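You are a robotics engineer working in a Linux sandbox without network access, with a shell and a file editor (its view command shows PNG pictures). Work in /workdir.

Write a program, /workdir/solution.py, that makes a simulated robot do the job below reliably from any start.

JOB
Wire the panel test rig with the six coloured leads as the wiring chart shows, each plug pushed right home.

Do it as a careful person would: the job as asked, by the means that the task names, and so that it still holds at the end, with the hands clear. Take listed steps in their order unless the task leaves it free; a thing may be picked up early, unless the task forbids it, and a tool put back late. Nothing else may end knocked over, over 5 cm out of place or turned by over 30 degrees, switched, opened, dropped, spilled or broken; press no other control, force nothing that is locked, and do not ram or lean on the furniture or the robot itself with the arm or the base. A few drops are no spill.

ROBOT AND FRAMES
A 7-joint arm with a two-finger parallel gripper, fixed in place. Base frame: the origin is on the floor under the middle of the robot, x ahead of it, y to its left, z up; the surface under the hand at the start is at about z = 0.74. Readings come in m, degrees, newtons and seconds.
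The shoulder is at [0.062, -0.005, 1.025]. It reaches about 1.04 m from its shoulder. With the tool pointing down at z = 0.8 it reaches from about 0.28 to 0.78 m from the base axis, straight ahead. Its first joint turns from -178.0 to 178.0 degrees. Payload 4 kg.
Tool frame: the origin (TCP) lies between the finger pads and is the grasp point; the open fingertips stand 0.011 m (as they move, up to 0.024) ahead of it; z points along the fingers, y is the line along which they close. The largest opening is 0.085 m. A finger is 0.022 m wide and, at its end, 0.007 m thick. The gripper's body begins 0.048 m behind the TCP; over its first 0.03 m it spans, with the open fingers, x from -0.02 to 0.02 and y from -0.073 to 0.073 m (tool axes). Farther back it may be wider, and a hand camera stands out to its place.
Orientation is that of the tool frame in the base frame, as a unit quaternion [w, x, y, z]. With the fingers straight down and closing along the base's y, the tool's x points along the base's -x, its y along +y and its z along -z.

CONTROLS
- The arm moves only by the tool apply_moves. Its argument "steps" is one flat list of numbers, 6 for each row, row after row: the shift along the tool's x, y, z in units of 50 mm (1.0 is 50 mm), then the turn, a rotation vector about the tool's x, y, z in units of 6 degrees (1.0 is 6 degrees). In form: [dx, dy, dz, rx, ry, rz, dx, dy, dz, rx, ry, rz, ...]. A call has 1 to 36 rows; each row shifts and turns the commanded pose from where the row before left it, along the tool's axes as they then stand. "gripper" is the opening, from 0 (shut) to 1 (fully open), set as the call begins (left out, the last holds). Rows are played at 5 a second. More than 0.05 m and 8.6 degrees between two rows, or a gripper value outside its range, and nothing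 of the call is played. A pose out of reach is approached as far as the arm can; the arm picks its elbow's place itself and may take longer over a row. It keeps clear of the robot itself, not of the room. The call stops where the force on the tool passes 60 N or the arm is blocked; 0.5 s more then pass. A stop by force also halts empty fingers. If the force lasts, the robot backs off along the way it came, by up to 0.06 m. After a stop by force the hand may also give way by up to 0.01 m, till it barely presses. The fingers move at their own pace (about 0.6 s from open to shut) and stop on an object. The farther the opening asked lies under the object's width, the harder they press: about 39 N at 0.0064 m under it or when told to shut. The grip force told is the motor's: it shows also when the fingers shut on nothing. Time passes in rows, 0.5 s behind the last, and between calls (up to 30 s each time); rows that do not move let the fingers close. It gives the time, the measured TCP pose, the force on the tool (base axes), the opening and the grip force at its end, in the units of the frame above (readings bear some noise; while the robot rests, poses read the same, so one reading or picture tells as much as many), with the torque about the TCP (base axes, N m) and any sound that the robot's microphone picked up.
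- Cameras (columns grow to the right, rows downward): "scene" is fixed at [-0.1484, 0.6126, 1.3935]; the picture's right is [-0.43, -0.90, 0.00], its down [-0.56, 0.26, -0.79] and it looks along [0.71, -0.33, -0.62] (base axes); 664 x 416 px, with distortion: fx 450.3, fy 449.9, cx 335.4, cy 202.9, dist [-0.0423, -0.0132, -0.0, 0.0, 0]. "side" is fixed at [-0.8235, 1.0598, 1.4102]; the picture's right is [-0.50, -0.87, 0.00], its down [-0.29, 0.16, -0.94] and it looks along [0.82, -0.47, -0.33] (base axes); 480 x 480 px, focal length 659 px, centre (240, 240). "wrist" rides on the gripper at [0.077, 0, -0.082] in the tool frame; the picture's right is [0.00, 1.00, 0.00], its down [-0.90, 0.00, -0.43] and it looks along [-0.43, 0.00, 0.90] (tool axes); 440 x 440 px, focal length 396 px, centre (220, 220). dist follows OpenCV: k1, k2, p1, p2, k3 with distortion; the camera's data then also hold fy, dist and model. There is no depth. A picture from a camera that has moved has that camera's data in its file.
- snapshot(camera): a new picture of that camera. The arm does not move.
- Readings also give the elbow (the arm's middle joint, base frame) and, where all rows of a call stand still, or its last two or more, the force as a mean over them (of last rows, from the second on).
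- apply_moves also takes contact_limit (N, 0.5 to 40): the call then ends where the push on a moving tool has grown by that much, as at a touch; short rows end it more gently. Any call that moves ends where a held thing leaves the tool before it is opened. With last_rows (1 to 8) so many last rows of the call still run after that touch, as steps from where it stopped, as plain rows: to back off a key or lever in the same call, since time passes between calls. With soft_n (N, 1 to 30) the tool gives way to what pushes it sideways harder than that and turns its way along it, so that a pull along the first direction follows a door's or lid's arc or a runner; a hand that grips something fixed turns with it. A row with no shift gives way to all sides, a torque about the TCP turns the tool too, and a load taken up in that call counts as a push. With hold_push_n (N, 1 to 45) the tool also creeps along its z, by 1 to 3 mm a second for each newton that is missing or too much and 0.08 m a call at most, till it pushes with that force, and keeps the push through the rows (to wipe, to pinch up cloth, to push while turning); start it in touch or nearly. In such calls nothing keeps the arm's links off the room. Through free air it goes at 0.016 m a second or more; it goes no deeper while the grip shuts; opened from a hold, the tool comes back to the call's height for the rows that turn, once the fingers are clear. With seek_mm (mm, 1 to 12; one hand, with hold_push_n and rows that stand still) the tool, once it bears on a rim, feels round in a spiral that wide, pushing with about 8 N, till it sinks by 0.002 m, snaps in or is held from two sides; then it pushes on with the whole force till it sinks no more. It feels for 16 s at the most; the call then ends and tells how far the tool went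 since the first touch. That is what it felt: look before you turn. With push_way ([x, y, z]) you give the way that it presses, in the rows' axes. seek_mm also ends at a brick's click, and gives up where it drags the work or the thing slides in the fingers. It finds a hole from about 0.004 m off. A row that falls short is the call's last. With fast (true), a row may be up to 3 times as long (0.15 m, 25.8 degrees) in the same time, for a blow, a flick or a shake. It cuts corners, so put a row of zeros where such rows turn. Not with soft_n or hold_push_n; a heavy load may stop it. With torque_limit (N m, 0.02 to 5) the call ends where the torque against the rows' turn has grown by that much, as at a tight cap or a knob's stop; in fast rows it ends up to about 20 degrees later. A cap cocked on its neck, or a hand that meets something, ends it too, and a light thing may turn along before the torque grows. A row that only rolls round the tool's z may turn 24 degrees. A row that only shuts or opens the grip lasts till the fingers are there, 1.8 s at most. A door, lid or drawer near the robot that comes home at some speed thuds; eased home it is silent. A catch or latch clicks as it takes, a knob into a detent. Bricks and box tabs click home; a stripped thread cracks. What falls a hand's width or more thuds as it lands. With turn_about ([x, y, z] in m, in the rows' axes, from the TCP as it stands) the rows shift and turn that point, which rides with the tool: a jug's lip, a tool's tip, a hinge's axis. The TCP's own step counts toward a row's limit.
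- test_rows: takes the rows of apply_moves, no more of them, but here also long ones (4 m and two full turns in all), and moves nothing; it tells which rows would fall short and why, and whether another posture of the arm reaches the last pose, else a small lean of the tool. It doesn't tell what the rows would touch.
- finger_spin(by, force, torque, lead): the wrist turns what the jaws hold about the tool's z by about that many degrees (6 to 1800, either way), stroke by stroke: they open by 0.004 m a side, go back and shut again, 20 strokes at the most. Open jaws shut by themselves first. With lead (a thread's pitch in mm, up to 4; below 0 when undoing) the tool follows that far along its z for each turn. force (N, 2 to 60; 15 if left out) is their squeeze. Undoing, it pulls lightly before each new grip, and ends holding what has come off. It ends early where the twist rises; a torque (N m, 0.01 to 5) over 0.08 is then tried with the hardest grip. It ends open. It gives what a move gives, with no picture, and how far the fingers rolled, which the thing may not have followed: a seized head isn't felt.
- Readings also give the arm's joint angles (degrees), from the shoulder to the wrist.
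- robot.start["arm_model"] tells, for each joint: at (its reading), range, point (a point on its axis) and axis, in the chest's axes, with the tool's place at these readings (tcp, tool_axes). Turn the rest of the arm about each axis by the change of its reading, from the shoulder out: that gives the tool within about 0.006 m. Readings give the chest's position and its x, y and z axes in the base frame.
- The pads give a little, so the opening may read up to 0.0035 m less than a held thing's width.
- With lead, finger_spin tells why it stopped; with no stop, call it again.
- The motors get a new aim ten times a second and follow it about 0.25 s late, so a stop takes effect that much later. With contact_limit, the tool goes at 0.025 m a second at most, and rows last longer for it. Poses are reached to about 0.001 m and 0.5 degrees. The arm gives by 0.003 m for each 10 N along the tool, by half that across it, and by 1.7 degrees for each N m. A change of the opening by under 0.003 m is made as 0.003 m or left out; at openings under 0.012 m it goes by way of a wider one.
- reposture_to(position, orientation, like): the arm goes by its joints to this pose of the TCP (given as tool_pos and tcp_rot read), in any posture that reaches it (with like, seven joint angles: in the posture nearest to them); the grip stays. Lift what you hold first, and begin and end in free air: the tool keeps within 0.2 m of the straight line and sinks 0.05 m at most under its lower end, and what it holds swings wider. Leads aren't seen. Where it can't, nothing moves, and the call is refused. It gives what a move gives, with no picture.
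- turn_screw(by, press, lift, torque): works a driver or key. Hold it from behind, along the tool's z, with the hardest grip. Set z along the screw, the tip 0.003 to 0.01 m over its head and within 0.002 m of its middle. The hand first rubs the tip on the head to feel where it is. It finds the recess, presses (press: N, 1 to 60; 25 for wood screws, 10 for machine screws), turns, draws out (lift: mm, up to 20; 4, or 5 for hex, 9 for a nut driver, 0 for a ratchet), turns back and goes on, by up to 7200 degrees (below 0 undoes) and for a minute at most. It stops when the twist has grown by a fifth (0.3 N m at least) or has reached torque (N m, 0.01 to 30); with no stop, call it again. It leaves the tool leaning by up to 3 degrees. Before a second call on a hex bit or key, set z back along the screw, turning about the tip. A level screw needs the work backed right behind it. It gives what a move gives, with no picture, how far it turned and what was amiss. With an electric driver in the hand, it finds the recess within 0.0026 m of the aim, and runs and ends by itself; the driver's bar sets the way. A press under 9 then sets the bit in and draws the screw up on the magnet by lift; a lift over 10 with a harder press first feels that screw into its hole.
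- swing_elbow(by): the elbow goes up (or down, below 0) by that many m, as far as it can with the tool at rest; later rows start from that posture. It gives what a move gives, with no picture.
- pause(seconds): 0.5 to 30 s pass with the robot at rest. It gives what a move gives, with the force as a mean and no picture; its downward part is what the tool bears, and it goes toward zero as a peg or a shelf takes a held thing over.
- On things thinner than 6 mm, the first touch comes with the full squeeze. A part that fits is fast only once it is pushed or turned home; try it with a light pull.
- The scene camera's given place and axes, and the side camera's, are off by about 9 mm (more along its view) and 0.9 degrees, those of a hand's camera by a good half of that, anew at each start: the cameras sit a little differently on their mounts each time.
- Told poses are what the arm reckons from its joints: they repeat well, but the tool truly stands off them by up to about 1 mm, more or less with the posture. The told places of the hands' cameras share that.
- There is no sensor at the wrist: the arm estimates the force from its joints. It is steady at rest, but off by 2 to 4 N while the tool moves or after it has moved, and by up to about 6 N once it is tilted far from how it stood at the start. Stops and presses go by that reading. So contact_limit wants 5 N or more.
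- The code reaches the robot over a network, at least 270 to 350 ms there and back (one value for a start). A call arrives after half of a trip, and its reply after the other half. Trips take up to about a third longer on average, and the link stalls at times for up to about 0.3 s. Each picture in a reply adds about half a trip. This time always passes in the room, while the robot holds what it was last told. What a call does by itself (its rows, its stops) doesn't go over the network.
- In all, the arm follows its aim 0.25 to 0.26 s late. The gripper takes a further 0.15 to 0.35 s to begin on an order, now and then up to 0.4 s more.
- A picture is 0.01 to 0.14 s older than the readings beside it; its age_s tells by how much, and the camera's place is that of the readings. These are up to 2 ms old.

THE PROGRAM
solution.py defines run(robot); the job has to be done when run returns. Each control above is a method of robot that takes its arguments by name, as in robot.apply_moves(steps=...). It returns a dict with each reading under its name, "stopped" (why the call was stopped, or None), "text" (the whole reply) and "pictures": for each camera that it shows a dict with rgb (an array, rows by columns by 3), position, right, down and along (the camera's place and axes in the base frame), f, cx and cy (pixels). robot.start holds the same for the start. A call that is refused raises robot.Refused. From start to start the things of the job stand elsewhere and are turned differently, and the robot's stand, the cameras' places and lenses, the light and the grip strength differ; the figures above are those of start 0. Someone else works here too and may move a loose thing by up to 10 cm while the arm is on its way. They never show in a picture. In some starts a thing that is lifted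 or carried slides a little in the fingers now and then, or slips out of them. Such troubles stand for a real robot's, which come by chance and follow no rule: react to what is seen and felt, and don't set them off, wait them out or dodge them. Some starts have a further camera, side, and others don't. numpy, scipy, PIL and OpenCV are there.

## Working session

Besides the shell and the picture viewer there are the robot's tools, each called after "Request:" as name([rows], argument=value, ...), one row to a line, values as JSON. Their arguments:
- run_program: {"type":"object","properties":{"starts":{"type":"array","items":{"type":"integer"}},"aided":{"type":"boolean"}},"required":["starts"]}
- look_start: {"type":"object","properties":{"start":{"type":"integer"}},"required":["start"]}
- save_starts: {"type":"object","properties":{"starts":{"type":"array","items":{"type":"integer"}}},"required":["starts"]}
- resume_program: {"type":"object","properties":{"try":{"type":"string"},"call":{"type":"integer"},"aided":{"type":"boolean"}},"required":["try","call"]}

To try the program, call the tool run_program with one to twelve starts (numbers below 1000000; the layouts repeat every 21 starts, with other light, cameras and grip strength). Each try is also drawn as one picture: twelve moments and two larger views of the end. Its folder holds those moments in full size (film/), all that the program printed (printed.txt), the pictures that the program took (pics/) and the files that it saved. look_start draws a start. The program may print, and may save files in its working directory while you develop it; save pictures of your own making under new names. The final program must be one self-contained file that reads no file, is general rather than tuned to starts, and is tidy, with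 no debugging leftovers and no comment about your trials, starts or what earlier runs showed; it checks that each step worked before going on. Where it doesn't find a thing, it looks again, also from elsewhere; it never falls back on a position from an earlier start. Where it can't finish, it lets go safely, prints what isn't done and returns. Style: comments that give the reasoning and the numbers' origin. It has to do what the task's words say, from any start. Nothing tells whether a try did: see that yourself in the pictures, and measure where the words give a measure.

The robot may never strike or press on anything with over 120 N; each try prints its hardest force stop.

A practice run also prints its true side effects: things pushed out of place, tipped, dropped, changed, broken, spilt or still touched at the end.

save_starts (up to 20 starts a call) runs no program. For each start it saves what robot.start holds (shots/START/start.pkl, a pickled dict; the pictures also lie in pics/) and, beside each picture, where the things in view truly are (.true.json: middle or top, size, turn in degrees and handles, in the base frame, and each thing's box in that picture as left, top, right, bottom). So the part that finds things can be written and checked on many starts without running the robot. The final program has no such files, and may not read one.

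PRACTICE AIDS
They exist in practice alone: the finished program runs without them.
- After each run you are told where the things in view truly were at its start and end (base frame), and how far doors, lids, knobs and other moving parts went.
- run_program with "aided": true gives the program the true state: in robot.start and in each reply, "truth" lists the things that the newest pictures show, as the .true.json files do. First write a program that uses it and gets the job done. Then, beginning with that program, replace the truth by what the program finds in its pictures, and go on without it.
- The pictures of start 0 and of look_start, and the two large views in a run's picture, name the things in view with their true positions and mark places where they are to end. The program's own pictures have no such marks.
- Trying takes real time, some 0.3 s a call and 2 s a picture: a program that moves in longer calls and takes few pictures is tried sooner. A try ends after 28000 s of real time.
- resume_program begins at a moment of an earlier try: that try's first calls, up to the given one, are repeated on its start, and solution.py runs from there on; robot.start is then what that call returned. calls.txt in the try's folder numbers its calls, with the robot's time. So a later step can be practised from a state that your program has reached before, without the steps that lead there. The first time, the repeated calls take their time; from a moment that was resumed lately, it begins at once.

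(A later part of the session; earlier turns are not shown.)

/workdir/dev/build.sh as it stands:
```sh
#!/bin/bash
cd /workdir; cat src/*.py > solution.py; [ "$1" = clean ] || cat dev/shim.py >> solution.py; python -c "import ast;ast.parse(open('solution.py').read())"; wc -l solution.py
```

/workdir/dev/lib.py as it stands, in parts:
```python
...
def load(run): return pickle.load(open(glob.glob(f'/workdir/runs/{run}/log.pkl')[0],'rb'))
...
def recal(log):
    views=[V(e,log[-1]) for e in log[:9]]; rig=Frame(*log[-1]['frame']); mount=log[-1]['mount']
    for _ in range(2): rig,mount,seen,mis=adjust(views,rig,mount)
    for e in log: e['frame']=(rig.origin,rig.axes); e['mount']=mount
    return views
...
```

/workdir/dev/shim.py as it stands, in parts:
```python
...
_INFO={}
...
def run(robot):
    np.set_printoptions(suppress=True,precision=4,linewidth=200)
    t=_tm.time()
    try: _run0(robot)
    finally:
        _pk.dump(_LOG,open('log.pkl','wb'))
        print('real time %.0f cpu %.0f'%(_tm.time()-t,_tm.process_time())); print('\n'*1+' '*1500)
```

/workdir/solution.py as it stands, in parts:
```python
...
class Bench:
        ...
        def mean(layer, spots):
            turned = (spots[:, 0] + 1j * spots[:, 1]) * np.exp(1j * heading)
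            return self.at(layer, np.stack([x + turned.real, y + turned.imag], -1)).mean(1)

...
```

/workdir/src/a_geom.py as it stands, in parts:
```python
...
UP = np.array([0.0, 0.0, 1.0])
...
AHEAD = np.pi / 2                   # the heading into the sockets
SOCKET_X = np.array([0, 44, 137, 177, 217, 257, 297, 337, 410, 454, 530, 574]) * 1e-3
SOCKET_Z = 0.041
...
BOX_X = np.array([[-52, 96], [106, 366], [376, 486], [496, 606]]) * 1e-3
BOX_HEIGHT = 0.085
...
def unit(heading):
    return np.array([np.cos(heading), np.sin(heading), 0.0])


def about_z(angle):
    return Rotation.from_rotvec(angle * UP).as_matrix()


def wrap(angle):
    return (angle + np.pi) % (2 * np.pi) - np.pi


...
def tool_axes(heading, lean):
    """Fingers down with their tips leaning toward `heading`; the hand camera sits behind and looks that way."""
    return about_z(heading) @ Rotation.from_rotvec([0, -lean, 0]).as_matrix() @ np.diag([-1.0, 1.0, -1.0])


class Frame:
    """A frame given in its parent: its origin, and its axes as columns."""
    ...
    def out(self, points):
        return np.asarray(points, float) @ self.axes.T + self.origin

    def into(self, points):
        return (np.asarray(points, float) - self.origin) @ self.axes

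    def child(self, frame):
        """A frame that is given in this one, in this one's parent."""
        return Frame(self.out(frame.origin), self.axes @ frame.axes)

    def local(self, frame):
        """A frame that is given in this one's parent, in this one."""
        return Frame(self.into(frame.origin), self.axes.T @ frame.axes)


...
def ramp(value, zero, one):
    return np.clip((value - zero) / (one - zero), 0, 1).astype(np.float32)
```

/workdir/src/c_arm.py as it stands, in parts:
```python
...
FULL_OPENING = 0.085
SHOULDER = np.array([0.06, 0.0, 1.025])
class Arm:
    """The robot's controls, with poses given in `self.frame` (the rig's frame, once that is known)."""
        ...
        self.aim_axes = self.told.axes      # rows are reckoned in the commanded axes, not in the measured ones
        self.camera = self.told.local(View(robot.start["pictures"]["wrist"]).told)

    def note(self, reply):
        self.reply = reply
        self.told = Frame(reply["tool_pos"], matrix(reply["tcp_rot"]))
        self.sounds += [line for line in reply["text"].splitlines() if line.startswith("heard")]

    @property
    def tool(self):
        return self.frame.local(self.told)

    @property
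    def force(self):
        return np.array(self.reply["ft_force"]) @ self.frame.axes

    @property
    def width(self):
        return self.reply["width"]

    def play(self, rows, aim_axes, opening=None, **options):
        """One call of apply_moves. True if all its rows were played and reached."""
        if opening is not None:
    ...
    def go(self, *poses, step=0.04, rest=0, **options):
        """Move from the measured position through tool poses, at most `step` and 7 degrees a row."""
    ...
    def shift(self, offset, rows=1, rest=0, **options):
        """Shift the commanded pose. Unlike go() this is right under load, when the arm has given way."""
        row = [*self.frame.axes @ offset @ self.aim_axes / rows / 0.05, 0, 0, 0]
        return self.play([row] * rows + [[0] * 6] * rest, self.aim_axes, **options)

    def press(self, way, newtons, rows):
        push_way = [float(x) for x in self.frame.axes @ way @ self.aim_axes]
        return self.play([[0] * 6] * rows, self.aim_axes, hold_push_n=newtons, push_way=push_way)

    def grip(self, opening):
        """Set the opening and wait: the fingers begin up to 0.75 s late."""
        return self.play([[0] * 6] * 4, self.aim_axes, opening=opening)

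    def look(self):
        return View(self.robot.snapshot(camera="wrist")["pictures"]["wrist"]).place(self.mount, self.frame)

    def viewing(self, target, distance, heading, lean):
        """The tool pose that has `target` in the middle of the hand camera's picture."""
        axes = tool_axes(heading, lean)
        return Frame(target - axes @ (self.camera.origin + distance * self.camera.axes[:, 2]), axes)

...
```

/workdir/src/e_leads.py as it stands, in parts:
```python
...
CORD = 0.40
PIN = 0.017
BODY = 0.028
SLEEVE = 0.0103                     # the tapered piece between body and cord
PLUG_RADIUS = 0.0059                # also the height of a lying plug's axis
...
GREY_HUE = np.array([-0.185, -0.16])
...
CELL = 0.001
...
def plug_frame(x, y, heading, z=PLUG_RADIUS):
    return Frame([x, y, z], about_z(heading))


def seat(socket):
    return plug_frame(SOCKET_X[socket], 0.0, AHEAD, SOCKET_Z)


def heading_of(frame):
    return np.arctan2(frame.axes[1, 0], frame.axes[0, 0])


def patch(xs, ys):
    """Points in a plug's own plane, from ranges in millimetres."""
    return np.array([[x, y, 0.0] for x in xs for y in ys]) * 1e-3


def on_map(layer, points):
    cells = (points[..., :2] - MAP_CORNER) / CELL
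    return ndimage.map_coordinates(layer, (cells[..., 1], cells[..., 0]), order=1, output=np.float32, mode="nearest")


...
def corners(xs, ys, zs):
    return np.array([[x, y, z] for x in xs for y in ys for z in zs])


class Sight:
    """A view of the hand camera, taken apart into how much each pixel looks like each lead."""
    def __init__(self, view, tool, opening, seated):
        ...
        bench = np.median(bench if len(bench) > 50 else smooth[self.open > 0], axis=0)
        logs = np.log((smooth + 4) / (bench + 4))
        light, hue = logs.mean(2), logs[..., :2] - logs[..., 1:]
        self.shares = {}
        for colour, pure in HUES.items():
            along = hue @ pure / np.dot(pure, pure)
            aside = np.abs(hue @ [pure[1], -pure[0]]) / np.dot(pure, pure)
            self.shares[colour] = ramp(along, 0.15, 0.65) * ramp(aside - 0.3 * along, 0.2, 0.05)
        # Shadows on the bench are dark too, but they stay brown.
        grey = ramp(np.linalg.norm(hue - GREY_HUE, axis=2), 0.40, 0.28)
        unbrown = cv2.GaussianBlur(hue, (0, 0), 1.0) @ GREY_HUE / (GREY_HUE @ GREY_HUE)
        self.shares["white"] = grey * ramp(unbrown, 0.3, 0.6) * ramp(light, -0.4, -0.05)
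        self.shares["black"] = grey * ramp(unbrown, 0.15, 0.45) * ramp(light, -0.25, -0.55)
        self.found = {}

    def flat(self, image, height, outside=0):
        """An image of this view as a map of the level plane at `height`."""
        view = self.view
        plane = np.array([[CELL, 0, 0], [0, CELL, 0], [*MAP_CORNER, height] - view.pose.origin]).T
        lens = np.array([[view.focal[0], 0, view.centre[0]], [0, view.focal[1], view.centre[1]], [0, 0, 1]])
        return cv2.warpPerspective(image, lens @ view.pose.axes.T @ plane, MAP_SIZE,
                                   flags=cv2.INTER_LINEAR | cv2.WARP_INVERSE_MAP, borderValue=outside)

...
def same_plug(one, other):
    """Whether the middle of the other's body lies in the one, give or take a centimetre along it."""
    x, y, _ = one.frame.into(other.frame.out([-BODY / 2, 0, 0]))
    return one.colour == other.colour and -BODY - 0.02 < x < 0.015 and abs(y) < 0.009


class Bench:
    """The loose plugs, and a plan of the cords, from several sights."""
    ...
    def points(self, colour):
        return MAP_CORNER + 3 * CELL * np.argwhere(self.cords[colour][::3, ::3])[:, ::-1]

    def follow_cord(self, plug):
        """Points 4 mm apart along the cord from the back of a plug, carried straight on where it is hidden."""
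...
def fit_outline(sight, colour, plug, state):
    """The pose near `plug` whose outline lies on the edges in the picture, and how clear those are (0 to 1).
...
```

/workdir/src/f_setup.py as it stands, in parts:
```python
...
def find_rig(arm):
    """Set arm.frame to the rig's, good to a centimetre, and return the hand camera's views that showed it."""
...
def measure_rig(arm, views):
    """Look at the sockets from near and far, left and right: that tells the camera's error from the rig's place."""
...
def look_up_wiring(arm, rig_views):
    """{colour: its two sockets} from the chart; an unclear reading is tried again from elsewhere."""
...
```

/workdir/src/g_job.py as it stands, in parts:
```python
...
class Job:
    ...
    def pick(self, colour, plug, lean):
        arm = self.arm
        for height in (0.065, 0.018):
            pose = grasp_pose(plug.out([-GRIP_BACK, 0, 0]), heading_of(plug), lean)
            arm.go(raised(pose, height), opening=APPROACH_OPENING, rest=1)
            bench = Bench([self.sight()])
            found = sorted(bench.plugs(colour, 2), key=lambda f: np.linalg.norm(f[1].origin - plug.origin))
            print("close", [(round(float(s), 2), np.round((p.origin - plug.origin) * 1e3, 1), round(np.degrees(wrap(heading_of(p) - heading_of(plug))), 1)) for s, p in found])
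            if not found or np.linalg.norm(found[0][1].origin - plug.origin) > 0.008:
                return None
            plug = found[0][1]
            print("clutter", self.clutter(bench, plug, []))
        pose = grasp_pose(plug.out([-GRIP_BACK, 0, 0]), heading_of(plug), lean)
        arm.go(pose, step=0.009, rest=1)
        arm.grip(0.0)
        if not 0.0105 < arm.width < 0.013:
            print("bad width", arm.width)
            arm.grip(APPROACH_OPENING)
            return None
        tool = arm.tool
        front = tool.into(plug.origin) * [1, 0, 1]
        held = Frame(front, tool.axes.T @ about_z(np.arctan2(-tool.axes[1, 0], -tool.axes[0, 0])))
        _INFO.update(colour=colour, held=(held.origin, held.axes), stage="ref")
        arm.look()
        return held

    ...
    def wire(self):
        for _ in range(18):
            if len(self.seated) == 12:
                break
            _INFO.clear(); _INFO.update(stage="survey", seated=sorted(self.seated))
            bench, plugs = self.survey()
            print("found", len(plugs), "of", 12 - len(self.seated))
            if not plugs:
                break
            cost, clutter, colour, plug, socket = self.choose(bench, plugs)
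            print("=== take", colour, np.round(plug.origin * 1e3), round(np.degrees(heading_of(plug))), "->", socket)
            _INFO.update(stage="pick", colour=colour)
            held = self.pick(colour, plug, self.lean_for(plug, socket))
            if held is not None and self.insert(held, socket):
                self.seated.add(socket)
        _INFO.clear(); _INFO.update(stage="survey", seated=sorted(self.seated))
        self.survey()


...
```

View /workdir/v/z.png

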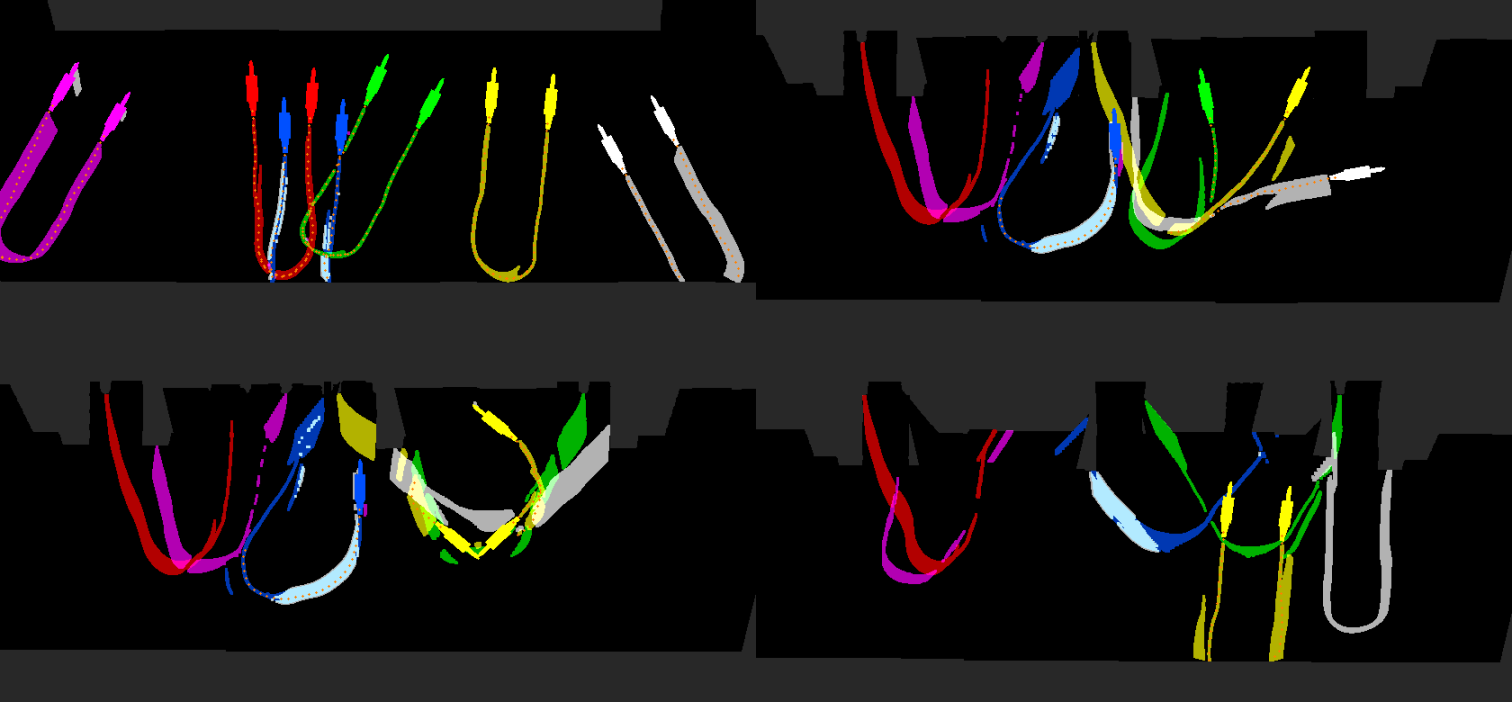

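```bash
cd /workdir && python - <<'EOF'
s=open('src/e_leads.py').read()
s=s.replace('''        # Shadows on the bench are dark too, but they stay brown.
        grey = ramp(np.linalg.norm(hue - GREY_HUE, axis=2), 0.40, 0.28)
''','''        # Shadows on the bench are dark too, but they stay brown. The edge of blue on brown looks grey.
        grey = ramp(np.linalg.norm(hue - GREY_HUE, axis=2), 0.40, 0.28) * (1 - cv2.dilate(self.shares["blue"], np.ones((5, 5))))
''')
open('src/e_leads.py','w').write(s)
EOF
cat > src/g_plan.py <<'EOF'
# ---------------------------------------------------------------------------------------- planning

WAY_IN = unit(AHEAD)
PINCH = 0.020                       # along the tool from the TCP to where a plug's axis crosses the pads
# The pads are 22 mm wide. This far behind the body's front they stay 8 mm off the face when the plug is home.
GRIP_BACK = 0.020
NARROW = 0.019                      # the opening round a plug: 3.5 mm to spare on each side
# What has to be bare for the fingers to come down round a plug and to lift it: their own place, and the pin's,
# because a cord that lies across the pin is carried off with it.
GRIP_ZONE = np.vstack([patch(range(-33, -6), range(-15, 16)), patch(range(-6, 17), range(-5, 6))])
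PINCH_ZONE = patch(range(-13, 14), range(-15, 16))                          # the same round a spot on a cord
BARE = 6                            # square millimetres of a zone that may be taken: specks, or a cord's very edge


def grasp_pose(point, heading, lean):
    """The tool pose with the pads round `point` and the fingers' lowest corner just on the bench."""
    axes = tool_axes(heading, lean)
    origin = point - PINCH * axes[:, 2]
    origin[2] = 0.025 * np.cos(lean) + 0.011 * np.sin(lean) - 0.0003
    return Frame(origin, axes)


def moved(pose, offset):
    return Frame(pose.origin + offset, pose.axes)


def hand_fits(pose, seated):
    """Whether the hand can come straight down to a pose: clear of the instruments and the seated plugs, and turned
    no farther than the wrist's last joint allows."""
    outlines = [(0.011, 0.022, 0.025), (0.011, 0.030, 0.0), (0.02, 0.045, -0.026), (0.02, 0.066, -0.06)]
    hand = [corners((-x, 0, x), np.linspace(-y, y, 15), [z]) for x, y, z in outlines]
    hand += [corners((0.055, 0.1), np.linspace(-0.022, 0.022, 6), [-0.058]),             # the camera
             corners([-0.06], np.linspace(-0.045, 0.045, 5), [-0.072])]                  # the housing opposite it
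    x, y, z = pose.out(np.vstack(hand)).T
    floor = np.where(y > 0.035, 0.115, BOX_HEIGHT) * (y > -0.004) * (x > BOX_X[0, 0] - 0.005) * (x < BOX_X[-1, 1] + 0.005)
    for socket in seated:
        over = (np.abs(x - SOCKET_X[socket]) < PLUG_RADIUS + 0.002) & (y > -BODY - SLEEVE - 0.004)
        floor = np.maximum(floor, over * (SOCKET_Z + PLUG_RADIUS))
    return np.all(z > floor - 0.002) and abs(wrap(tool_heading(pose) - AHEAD)) < np.radians(115)


def tool_heading(pose):
    return np.arctan2(-pose.axes[0, 1], pose.axes[1, 1]) if False else np.arctan2(pose.axes[1, 1], pose.axes[0, 1]) - np.pi / 2


def clutter(taken, frame, zone):
    return on_map(taken, frame.out(zone)).sum()


def span(plug):
    """Points along a plug, from behind the fingers' place to the pin's tip."""
    return plug.frame.out(patch(range(-33, 16, 6), [0]))[:, :2]


def cord_course(plugs, sockets):
    """Roughly where a lead with these loose plugs and these seated ones will lie: a smooth bow of the cord's length."""
    ends = [plug.frame for plug in plugs] + [seat(socket) for socket in sockets]
    if len(ends) < 2:
        return np.vstack([end.out(patch(range(-150, 0, 8), [0]))[:, :2] for end in ends])
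    t = np.linspace(0, 1, 50)[:, None]
    for bulge in np.arange(0.0, 0.4, 0.01):
        a, b, c, d = (end.out([-BODY - SLEEVE - back, 0, 0])[:2] for end, back in
                      ((ends[0], 0), (ends[0], bulge), (ends[1], bulge), (ends[1], 0)))
        bow = (1 - t) ** 3 * a + 3 * (1 - t) ** 2 * t * b + 3 * (1 - t) * t ** 2 * c + t ** 3 * d
        if np.linalg.norm(np.diff(bow, axis=0), axis=1).sum() > CORD - 0.015:
            break
    return np.vstack([bow, *map(span, plugs)])


def next_move(bench, wiring, seated):
    """The plug to take next and its socket.

    A lead that is plugged in comes to lie over plugs that are still loose. All orders of the remaining moves, with
    either plug in either socket, are searched for the one that leaves the fewest plugs to be dug out.
    """
    colours = [colour for colour in wiring if any(plug.colour == colour for plug in bench.plugs)]
    # A lead's state: its loose plugs, as places in bench.plugs, and its open sockets.
    start = tuple((frozenset(k for k, plug in enumerate(bench.plugs) if plug.colour == colour),
                   frozenset(wiring[colour]) - seated) for colour in colours)
    finished = np.vstack([np.full((1, 2), 9.0)] + [bench.points(colour) for colour in wiring if colour not in colours])

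    @lru_cache(None)
    def course(lead, state):
        plugs = [bench.plugs[k] for k in state[0]]
        if state == start[lead]:
            return np.vstack([bench.points(colours[lead]), *map(span, plugs)])
        return cord_course(plugs, set(wiring[colours[lead]]) - state[1])

    def hindrance(k, socket, points, doubt, on_top):
        plug = bench.plugs[k]
        covered = ramp(cdist(span(plug), points).min(), 0.018 + doubt, 0.014)
        # A cord that lies on this plug's cord is hooked and dragged along if the plug is carried across it.
        leg = plug.frame.out(patch(range(-170, -30, 8), [0]))[:, :2]
        way = np.linspace(plug.frame.origin[:2], [SOCKET_X[socket], -0.07], 30)
        return float(covered + 0.4 * (on_top and max(cdist(leg, points).min(), cdist(way, points).min()) < 0.008))

    @lru_cache(None)
    def from_other(k, socket, lead, state):
        # The guessed course of a cord is good to about 3 cm.
        return hindrance(k, socket, course(lead, state), 0.04 * (state != start[lead]), len(state[1]) < 2)

    @lru_cache(None)
    def from_itself(k, socket, lead, state):
        x = bench.plugs[k].frame.origin[0]
        cost = hindrance(k, socket, finished, 0.0, True) + 0.3 * abs(x - SOCKET_X[socket])
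        for twin in state[0] - {k}:
            place = bench.plugs[twin].frame.origin
            # Crossed legs make a loop that lies on the twin; a socket far from the twin drags it along.
            cost += 0.5 * ((x < place[0]) != (socket == min(state[1])))
            cost += 0.5 * float(ramp(np.linalg.norm(place - seat(socket).origin), 0.22, 0.36))
        return cost

    def options(states):
        for lead, (plugs, sockets) in enumerate(states):
            for k in plugs:
                for socket in sockets:
                    cost = from_itself(k, socket, lead, states[lead]) + sum(
                        from_other(k, socket, other, state) for other, state in enumerate(states) if other != lead)
                    after = (*states[:lead], (plugs - {k}, sockets - {socket}), *states[lead + 1:])
                    yield cost + 0.97 * least_cost(after), k, socket            # easy moves first: things change

    @lru_cache(None)
    def least_cost(states):
        return min(options(states), default=[0.0])[0]

    print("options", [(round(c, 2), bench.plugs[k].colour, round(bench.plugs[k].frame.origin[0] * 1e3), s) for c, k, s in sorted(options(start))[:5]])
    _, k, socket = min(options(start))
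    return bench.plugs[k], socket


EOF
rm src/g_job.py
cat > src/h_job.py <<'EOF'
# ---------------------------------------------------------------------------------------- the job

CARRY_Z = 0.070                     # of a carried plug's axis: the fingertips clear the seated plugs and their cords
SNAG = 12                           # newtons; a free cord drags with under 3, and the force reading is off by up to 4


class Job:
    def __init__(self, arm, wiring):
        self.arm, self.wiring = arm, wiring
        self.seated = set()
        self.mirages = []           # what looked like a plug from afar and wasn't one from near
        self.awkward = []           # plugs as they lay when taking them failed

    def sight(self):
        return Sight(self.arm.look(), self.arm.tool, self.arm.width, self.seated)

    def colour_of(self, socket):
        return next(colour for colour, sockets in self.wiring.items() if socket in sockets)

    def lean_for(self, least, *frames):
        """The least lean with which the arm reaches down to these places: leaning brings the wrist nearer."""
        for lean in np.radians(np.arange(least, 26, 2.5)):
            poses = [moved(grasp_pose(frame.origin, heading_of(frame), lean), 0.065 * UP) for frame in frames]
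            # The wrist lies 0.31 m behind the TCP, and the arm is all but straight with it 0.72 m from the shoulder.
            if all(np.linalg.norm(self.arm.frame.out(pose.out([0, 0, -0.31])) - SHOULDER) < 0.72 for pose in poses):
                break
        return lean

    def rise(self, height):
        """Draw the opened fingers straight up, past the cords."""
        tool = self.arm.tool
        if tool.origin[2] < height:
            self.arm.go(Frame([*tool.origin[:2], height], self.arm.aim.axes), step=0.02)

    # ---- looking

    def loose_plugs(self, sights):
        """For each colour as many plugs as it has open sockets, the clearest first."""
        plugs = []
        for colour, sockets in self.wiring.items():
            missing, found = len(set(sockets) - self.seated), []
            seen = [plug for sight in sights for plug in sight.plugs(colour)] if missing else []
            for plug in sorted(seen, key=lambda plug: -plug.score):
                if len(found) < missing and not any(same_plug(other, plug) for other in found + self.mirages):
                    found.append(plug)
            plugs += found
        return plugs

    def survey(self):
        """Look over the bench so that each spot shows from two or three sides; farther afield if a plug is missing."""
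        arm, sights = self.arm, []
        self.rise(0.1)
        rounds = [[(x, -0.10, 0.39, 0, 14 * (k % 2)) for k, x in enumerate(np.linspace(-0.05, 0.63, 6))],
                  [(x, -0.06, 0.27, 20 * (-1) ** k, 20) for k, x in enumerate(np.linspace(0.0, 0.6, 5))],
                  [(x, -0.26, 0.42, turn, 0) for x, turn in ((-0.15, 25), (0.15, 0), (0.43, 0), (0.72, -25))]]
        for looks in rounds:                                                # x, y, distance, turn, lean
            for x, y, distance, turn, lean in looks if arm.tool.origin[0] < SOCKET_X.mean() else looks[::-1]:
                arm.go(arm.viewing([x, y, 0], distance, AHEAD + np.radians(turn), np.radians(lean)), opening=FULL_OPENING)
                sights.append(self.sight())
            plugs = self.loose_plugs(sights)
            if len(plugs) + len(self.seated) == len(SOCKET_X) and min(plug.score for plug in plugs) > 0.8:
                break
        return Bench(sights, plugs)

    def look_closely(self, plug, pose):
        """Go to a pose over a plug. Returns the sight, and the plug as it shows there or None if it doesn't."""
        self.arm.go(pose, opening=NARROW, rest=1)
        sight = self.sight()
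        near = [other for other in sight.plugs(plug.colour) if same_plug(plug, other)]
        if not near:
            return sight, None
        best = max(near, key=lambda other: other.score)
        fitted, clarity = fit_outline(sight, plug.colour, best.frame, "lying")
        print("close", round(best.score, 2), round(clarity, 2), np.round(plug.frame.into(fitted.origin) * 1e3, 1), round(np.degrees(wrap(heading_of(fitted) - heading_of(plug.frame))), 1))
        return sight, best._replace(frame=plug_frame(*fitted.origin[:2], heading_of(fitted)))

    # ---- taking a plug

    def grip_pose(self, plug, lean):
        return grasp_pose(plug.frame.out([-GRIP_BACK, 0, 0]), heading_of(plug.frame), lean)

    def can_take(self, bench, plug, lean):
        print("clutter", clutter(bench.taken(plug), plug.frame, GRIP_ZONE), hand_fits(self.grip_pose(plug, lean), self.seated))
        return (clutter(bench.taken(plug), plug.frame, GRIP_ZONE) <= BARE
                and hand_fits(self.grip_pose(plug, lean), self.seated)
                and sum(same_plug(other, plug) for other in self.awkward) < 2)

    def take(self, bench, plug, socket):
        """Grip a plug where it lies and return its frame in the tool's. None if that didn't work, or if the plug had
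        to be dug out first; either way the bench has to be surveyed anew."""
        arm, lean = self.arm, self.lean_for(15, plug.frame, moved(seat(socket), -GRIP_BACK * WAY_IN))
        # Over a plug that is turned far round, the hand stays turned as far as it can be.
        turn = np.clip(wrap(heading_of(plug.frame) - AHEAD), -np.radians(100), np.radians(100))
        above = moved(grasp_pose(plug.frame.out([-GRIP_BACK, 0, 0]), AHEAD + turn, lean), 0.07 * UP)
        sight, seen = self.look_closely(plug, above)
        if seen is None:
            print("not there")
            self.mirages.append(plug)
            return None
        bench = Bench(bench.sights + [sight], [seen if other is plug else other for other in bench.plugs])
        if not self.can_take(bench, seen, lean):
            self.dig_out(bench, seen)
            return None

        # A last look with the fingertips just above it: it may have been moved meanwhile.
        self.awkward.append(seen)
        _, plug = self.look_closely(seen, moved(self.grip_pose(seen, lean), 0.018 * UP))
        if plug is None or not hand_fits(self.grip_pose(plug, lean), self.seated):
            print("lost on the way down")
            return None
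        pose = self.grip_pose(plug, lean)
        arm.go(moved(pose, 0.014 * UP), pose, step=0.008, rest=1)
        if np.linalg.norm(arm.tool.origin - pose.origin) > 0.005:
            print("not reached", arm.tool.origin - pose.origin)
            return None
        arm.grip(0.0)
        if not 0.0105 < arm.width < 0.0132:                                 # more: a cord is pinched with it
            print("bad width", arm.width)
            arm.grip(NARROW)
            return None
        tool = arm.tool                                                     # the pads have centred it and turned it
        return Frame(tool.into(plug.frame.origin) * [1, 0, 1], tool.axes.T @ about_z(tool_heading(tool)))

    def dig_out(self, bench, plug):
        """Take a plug's cord where it lies free, draw the plug out by it and lay it down in a bare place."""
        arm, cord, taken = self.arm, bench.follow_cord(plug), bench.taken(plug, cord_too=True)
        tries = sum(same_plug(other, plug) for other in self.awkward)
        self.awkward.append(plug)
        spots = []
        for k in range(4, min(len(cord) - 2, 50)):
            spot = plug_frame(*cord[k, :2], np.arctan2(*(cord[k - 2] - cord[k + 2])[1::-1]))
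            if hand_fits(grasp_pose(spot.origin, heading_of(spot), self.lean_for(7.5, spot)), self.seated):
                # The nearer to the plug, the better it is steered; after a failure another stretch is tried.
                spots.append((clutter(taken, spot, PINCH_ZONE) + 0.7 * abs(k - 5 * (tries % 5)), 0.004 * k + SLEEVE + BODY, spot))
        if not spots:
            print("no spot on the cord")
            return
        cost, length, spot = min(spots, key=lambda spot: spot[0])          # length: from the spot to the body's front
        anchors = [seat(socket).out([-BODY - SLEEVE, 0, 0]) for socket in set(self.wiring[plug.colour]) & self.seated]
        slack = CORD + SLEEVE + BODY - length - 0.07                        # 7 cm go into the bends at its ends
        place = self.bare_place(bench, plug, length, anchors, slack)
        lean = self.lean_for(7.5, spot, place)
        print("dig out", plug.colour, "cost", cost, "length", length, np.round(spot.origin * 1e3), round(np.degrees(heading_of(spot))), "to", np.round(place.origin * 1e3), round(np.degrees(heading_of(place))))

        arm.go(moved(grasp_pose(spot.origin, heading_of(spot), lean), 0.06 * UP), opening=NARROW, rest=1)
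        sight = self.sight()
        shown, asides = sight.flat(sight.shares[plug.colour] * sight.open, 0.003), np.arange(-10, 11)
        fits = [on_map(shown, spot.out(patch(range(-12, 13, 2), aside + np.arange(-2, 3)))).mean() for aside in asides]
        if max(fits) < 0.3:
            print("cord not there")
            return
        pose = grasp_pose(spot.out([0, asides[np.argmax(fits)] * 1e-3, 0]), heading_of(spot), lean)
        arm.go(pose, step=0.012, rest=1)
        arm.grip(0.0)
        print("cord width", arm.width)
        if 0.0015 < arm.width < 0.0065:
            def within_slack(pose):
                for anchor in anchors:
                    away = pose.out([0, 0, PINCH]) - anchor
                    pose = moved(pose, -away * max(0.0, 1 - slack / np.linalg.norm(away)))
                return pose

            # Back and up till the plug hangs free, over to the place, and down backward, which lays it straight.
            hang = min(length + PIN + 0.03, 0.16)
            down = grasp_pose(place.origin, heading_of(place), lean)
            way = [within_slack(moved(pose, -0.3 * hang * spot.axes[:, 0] + 0.25 * hang * UP)),
                   within_slack(moved(pose, -0.5 * hang * spot.axes[:, 0] + hang * UP)),
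                   within_slack(moved(down, 0.35 * hang * place.axes[:, 0] + hang * UP))]
            if arm.go(*way, contact_limit=SNAG):
                self.sight()
                arm.go(moved(down, 0.003 * UP), step=0.012)
            else:
                arm.go(moved(pose, 0.01 * UP), step=0.012)
            self.mirages.clear()
        arm.grip(NARROW)

    def bare_place(self, bench, plug, length, anchors, slack):
        """Where to bring a spot on the cord so that the plug, `length` ahead of it, lies as free as can be."""
        taken = np.maximum(bench.taken(plug, cord_too=True), bench.unseen)
        room = cv2.distanceTransform(1 - taken, cv2.DIST_L2, 3) * CELL
        line = np.vstack([patch(range(-40, 20, 5), [0]), [[-length, 0, 0]]])
        best, place = -np.inf, None
        for heading in AHEAD + np.radians([-45, -30, -15, 0, 15, 30, 45]):
            for x in plug.frame.origin[0] + np.arange(-0.2, 0.21, 0.01):
                for y in np.arange(-0.26, -0.05, 0.015):
                    frame = plug_frame(x, y, heading)
                    spot = frame.out(line[-1])
                    score = (np.minimum(on_map(room, frame.out(line)), 0.035).min() - 0.04 * abs(x - plug.frame.origin[0])
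                             - 0.005 * abs(heading - AHEAD) - max(0, -0.3 - spot[1]) - max(0, abs(x - SOCKET_X.mean()) - 0.36)
                             - sum(max(0, np.linalg.norm(spot - anchor) - slack) for anchor in anchors))
                    if score > best:
                        best, place = score, plug_frame(*spot[:2], heading)
        print("room", best)
        return place

    # ---- plugging in

    @staticmethod
    def holding(held, plug):
        """The tool pose that brings a plug, held as `held` in the tool's frame, to the frame `plug`."""
        return plug.child(held.local(Frame(np.zeros(3), np.eye(3))))

    def check_grip(self, colour, gripped):
        """How the plug sits in the fingers now; None if it has slid too far to be plugged in like that."""
        tool = self.arm.tool
        plug, clarity = fit_outline(self.sight(), colour, tool.child(gripped), "held")
        held = tool.local(plug)
        pitch = Rotation.from_matrix(gripped.axes.T @ held.axes).magnitude()
        fingertips = held.into([-0.011, 0, 0.025])[0]
        print("held", round(clarity, 2), np.round(gripped.into(held.origin) * 1e3, 1), round(np.degrees(pitch), 1), round(fingertips * 1e3, 1))
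        return held if clarity > 0.45 and pitch < np.radians(11) and -0.018 < fingertips < -0.003 else None

    def plug_in(self, colour, gripped, socket):
        """Carry the gripped plug to its socket and push it in. If that fails it is laid down where it was."""
        arm, home = self.arm, seat(socket)
        lay = arm.tool.child(gripped)
        # The pin is drawn back from under any seated plug before it is lifted.
        lifted = moved(lay, min(0.0, -0.065 - lay.origin[1]) * WAY_IN)
        way = [self.holding(gripped, frame) for frame in (
            lay, moved(lifted, 0.012 * UP), moved(lifted, (CARRY_Z - PLUG_RADIUS) * UP),
            moved(home, -0.095 * WAY_IN + (CARRY_Z - SOCKET_Z) * UP))]
        free = arm.go(*way[1:], contact_limit=SNAG)
        # The hole catches a pin that is up to 2 mm off, and the picture is least sure of the pin's height.
        for height in (0.0005, 0.0005, 0.003, -0.002) if free else ():
            arm.go(way[-1], step=0.02, rest=1)
            _INFO.update(stage="carried", socket=socket, held=(gripped.origin, gripped.axes))
            held = self.check_grip(colour, gripped) if arm.width > 0.009 else None
            if held is None:
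                break
            # Down from above, so that the pin passes under no cord. The joints stick a little: hence twice.
            before = self.holding(held, moved(home, -(PIN + 0.006) * WAY_IN + height * UP))
            arm.go(moved(before, (CARRY_Z - SOCKET_Z) * UP), before, step=0.015, rest=1)
            if not arm.go(before, rest=1):
                break
            # The pin slides in 11 mm with hardly any force; if it has missed, it stays on the face.
            arm.press(WAY_IN, 8, 10)
            print("depth", arm.tool.child(held).origin * 1e3)
            if arm.tool.child(held).origin[1] > -0.0115:
                return self.push_home(socket, held)
            _INFO.update(stage="missed"); arm.look()
            arm.shift(-0.015 * WAY_IN)
        if arm.width > 0.009:
            print("put back")
            arm.go(*way[:0:-1] if free else way[2:0:-1], moved(way[0], 0.004 * UP), step=0.02)
        arm.grip(NARROW)
        return False

    def push(self, newtons):
        """Push along the way in, ease off so that the arm doesn't spring forward, and let go."""
        self.arm.press(WAY_IN, newtons, 10)
        self.arm.press(WAY_IN, 3, 5)
        self.arm.grip(NARROW)

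    def gap(self, socket):
        """How far the plug in a socket stands out, seen from just above it; None if no plug shows there."""
        _INFO.update(stage="seat", socket=socket)
        plug, clarity = fit_outline(self.sight(), self.colour_of(socket), seat(socket), "seated")
        print("gap", socket, round(-plug.origin[1] * 1e3, 2), round(clarity, 2), self.arm.sounds)
        return -plug.origin[1] if clarity > 0.3 else None

    def push_home(self, socket, held):
        # Going home takes about 20 N; from 25 N on the plug begins to slide between the pads.
        self.arm.sounds.clear()
        self.push(25)
        gap = self.gap(socket)
        self.shove(socket, gap or 0.0)
        gap = self.gap(socket)
        return gap is not None and gap < 0.002

    def over_seat(self, socket, back):
        """The tool pose with the pads round the axis of a socket, `back` from the face."""
        spot = moved(seat(socket), -back * WAY_IN)
        return moved(grasp_pose(spot.origin, AHEAD, self.lean_for(15, spot)), (SOCKET_Z - PLUG_RADIUS) * UP)

    def shove(self, socket, gap):
        """Push a plug home by its shoulder, with the pads shut on the sleeve: that way it cannot slide."""
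        pose = moved(self.over_seat(socket, gap + BODY + 0.014), -0.005 * UP)
        self.arm.go(pose, step=0.012, rest=1)
        self.arm.grip(0.0)
        print("shove width", self.arm.width)
        self.push(27)

    def wire(self):
        for round_ in range(30):
            if len(self.seated) == len(SOCKET_X):
                break
            _INFO.clear(); _INFO.update(stage="survey", seated=sorted(self.seated), round=round_)
            bench = self.survey()
            print("found", len(bench.plugs), "of", 12 - len(self.seated), [round(p.score, 2) for p in bench.plugs if p.score < 0.85])
            if not bench.plugs:
                if not self.mirages:
                    break
                self.mirages.clear()
                continue
            plug, socket = next_move(bench, self.wiring, self.seated)
            print("=== take", plug.colour, np.round(plug.frame.origin[:2] * 1e3), round(np.degrees(heading_of(plug.frame))), "->", socket)
            _INFO.update(stage="pick", colour=plug.colour)
            gripped = self.take(bench, plug, socket)
            if gripped is not None:
                self.mirages.clear()
                if self.plug_in(plug.colour, gripped, socket):
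                    self.seated.add(socket)
        self.rise(0.1)
        for socket in sorted(self.seated):
            self.arm.go(moved(self.over_seat(socket, GRIP_BACK), 0.04 * UP), opening=NARROW, rest=1)
            self.gap(socket)
        _INFO.clear(); _INFO.update(stage="survey", seated=sorted(self.seated), round=99)
        self.arm.go(self.arm.viewing([0.29, -0.1, 0], 0.42, AHEAD, 0))
        print("SEATED", len(self.seated))


def run(robot):
    arm = Arm(robot)
    wiring = look_up_wiring(arm, measure_rig(arm, find_rig(arm)))
    print(wiring)
    Job(arm, wiring).wire()
EOF
python - <<'EOF'
s=open('/workdir/src/g_plan.py').read()
s=s.replace("    return np.arctan2(-pose.axes[0, 1], pose.axes[1, 1]) if False else np.arctan2(pose.axes[1, 1], pose.axes[0, 1]) - np.pi / 2","    return np.arctan2(-pose.axes[0, 1], pose.axes[1, 1])")
open('/workdir/src/g_plan.py','w').write(s)
s=open('/workdir/src/c_arm.py').read()
s=s.replace('''    @property
    def force(self):''','''    @property
    def aim(self):
        """The tool where it is, with the axes that it was told to have."""
        return self.frame.local(Frame(self.told.origin, self.aim_axes))

    @property
    def force(self):''')
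open('/workdir/src/c_arm.py','w').write(s)
s=open('/workdir/dev/shim.py').read()
s=s.replace("print('\\n'*1+' '*1500)","print('.\\n'*12)")
open('/workdir/dev/shim.py','w').write(s)
EOF
cat > dev/t_p.py <<'EOF'
exec(open('/workdir/dev/lib.py').read())
W={'red': [0, 2], 'black': [1, 3], 'blue': [4, 9], 'yellow': [5, 8], 'white': [6, 11], 'green': [7, 10]}
print(np.degrees(tool_heading(Frame([0,0,0],tool_axes(1.0,0.3)))))
class A: pass
for run in ('008_start2','008_start4','008_start27'):
    log=load(run); recal(log); ss=[sight(e) for e in log[11:15]]; a=A(); a.frame=Frame(*log[-1]['frame']); J=Job(a,W); b=Bench(ss,J.loose_plugs(ss)); t=time.time(); p,s=next_move(b,W,set()); print(time.time()-t)
    print([(J.can_take(b,p,0.26),round(np.degrees(J.lean_for(15,p.frame)))) for p in b.plugs[-3:]],[round(np.degrees(J.lean_for(15,seat(k)))) for k in range(12)])
    t=time.time(); pl=J.bare_place(b,p,0.08,[],0.3); print(pl.origin,time.time()-t)
EOF
python dev/t_p.py; dev/build.sh
```

```text
57.29577951308232
options [(np.float64(2.66), 'green', 304, 7), (np.float64(2.67), 'white', 553, 11), (np.float64(2.75), 'white', 611, 11), (np.float64(2.82), 'green', 364, 7), (np.float64(2.95), 'green', 364, 10)]
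1.1183431148529053
clutter 0.0 True
clutter 0.0 True
clutter 0.0 True
[(True, 15), (True, 15), (True, 15)] [15, 15, 15, 15, 15, 15, 15, 15, 15, 15, 15, 15]
room 0.035000000149011605
[ 0.3037 -0.235   0.0059] 0.08656430244445801
options [(np.float64(2.98), 'white', 620, 11), (np.float64(3.05), 'yellow', 480, 8), (np.float64(3.17), 'white', 567, 11), (np.float64(3.98), 'red', 138, 2), (np.float64(3.98), 'green', 311, 7)]
1.2397801876068115
clutter 0.0 True
clutter 35.99911 True
clutter 38.999577 True
[(True, 15), (np.False_, 15), (np.False_, 15)] [15, 15, 15, 15, 15, 15, 15, 15, 15, 15, 15, 15]
room 0.035000000149011605
[ 0.6198 -0.235   0.0059] 0.09211349487304688
options [(np.float64(2.69), 'white', 584, 11), (np.float64(2.82), 'white', 517, 11), (np.float64(3.44), 'yellow', 469, 8), (np.float64(3.69), 'red', 161, 2), (np.float64(3.69), 'black', -24, 1)]
1.2307848930358887
clutter 0.0 True
clutter 76.001785 True
clutter 27.000986 True
[(True, 15), (np.False_, 15), (np.False_, 15)] [15, 15, 15, 15, 15, 15, 15, 15, 15, 15, 15, 20]
room 0.035000000149011605
[ 0.5835 -0.25    0.0059] 0.08911323547363281
1282 solution.py
```

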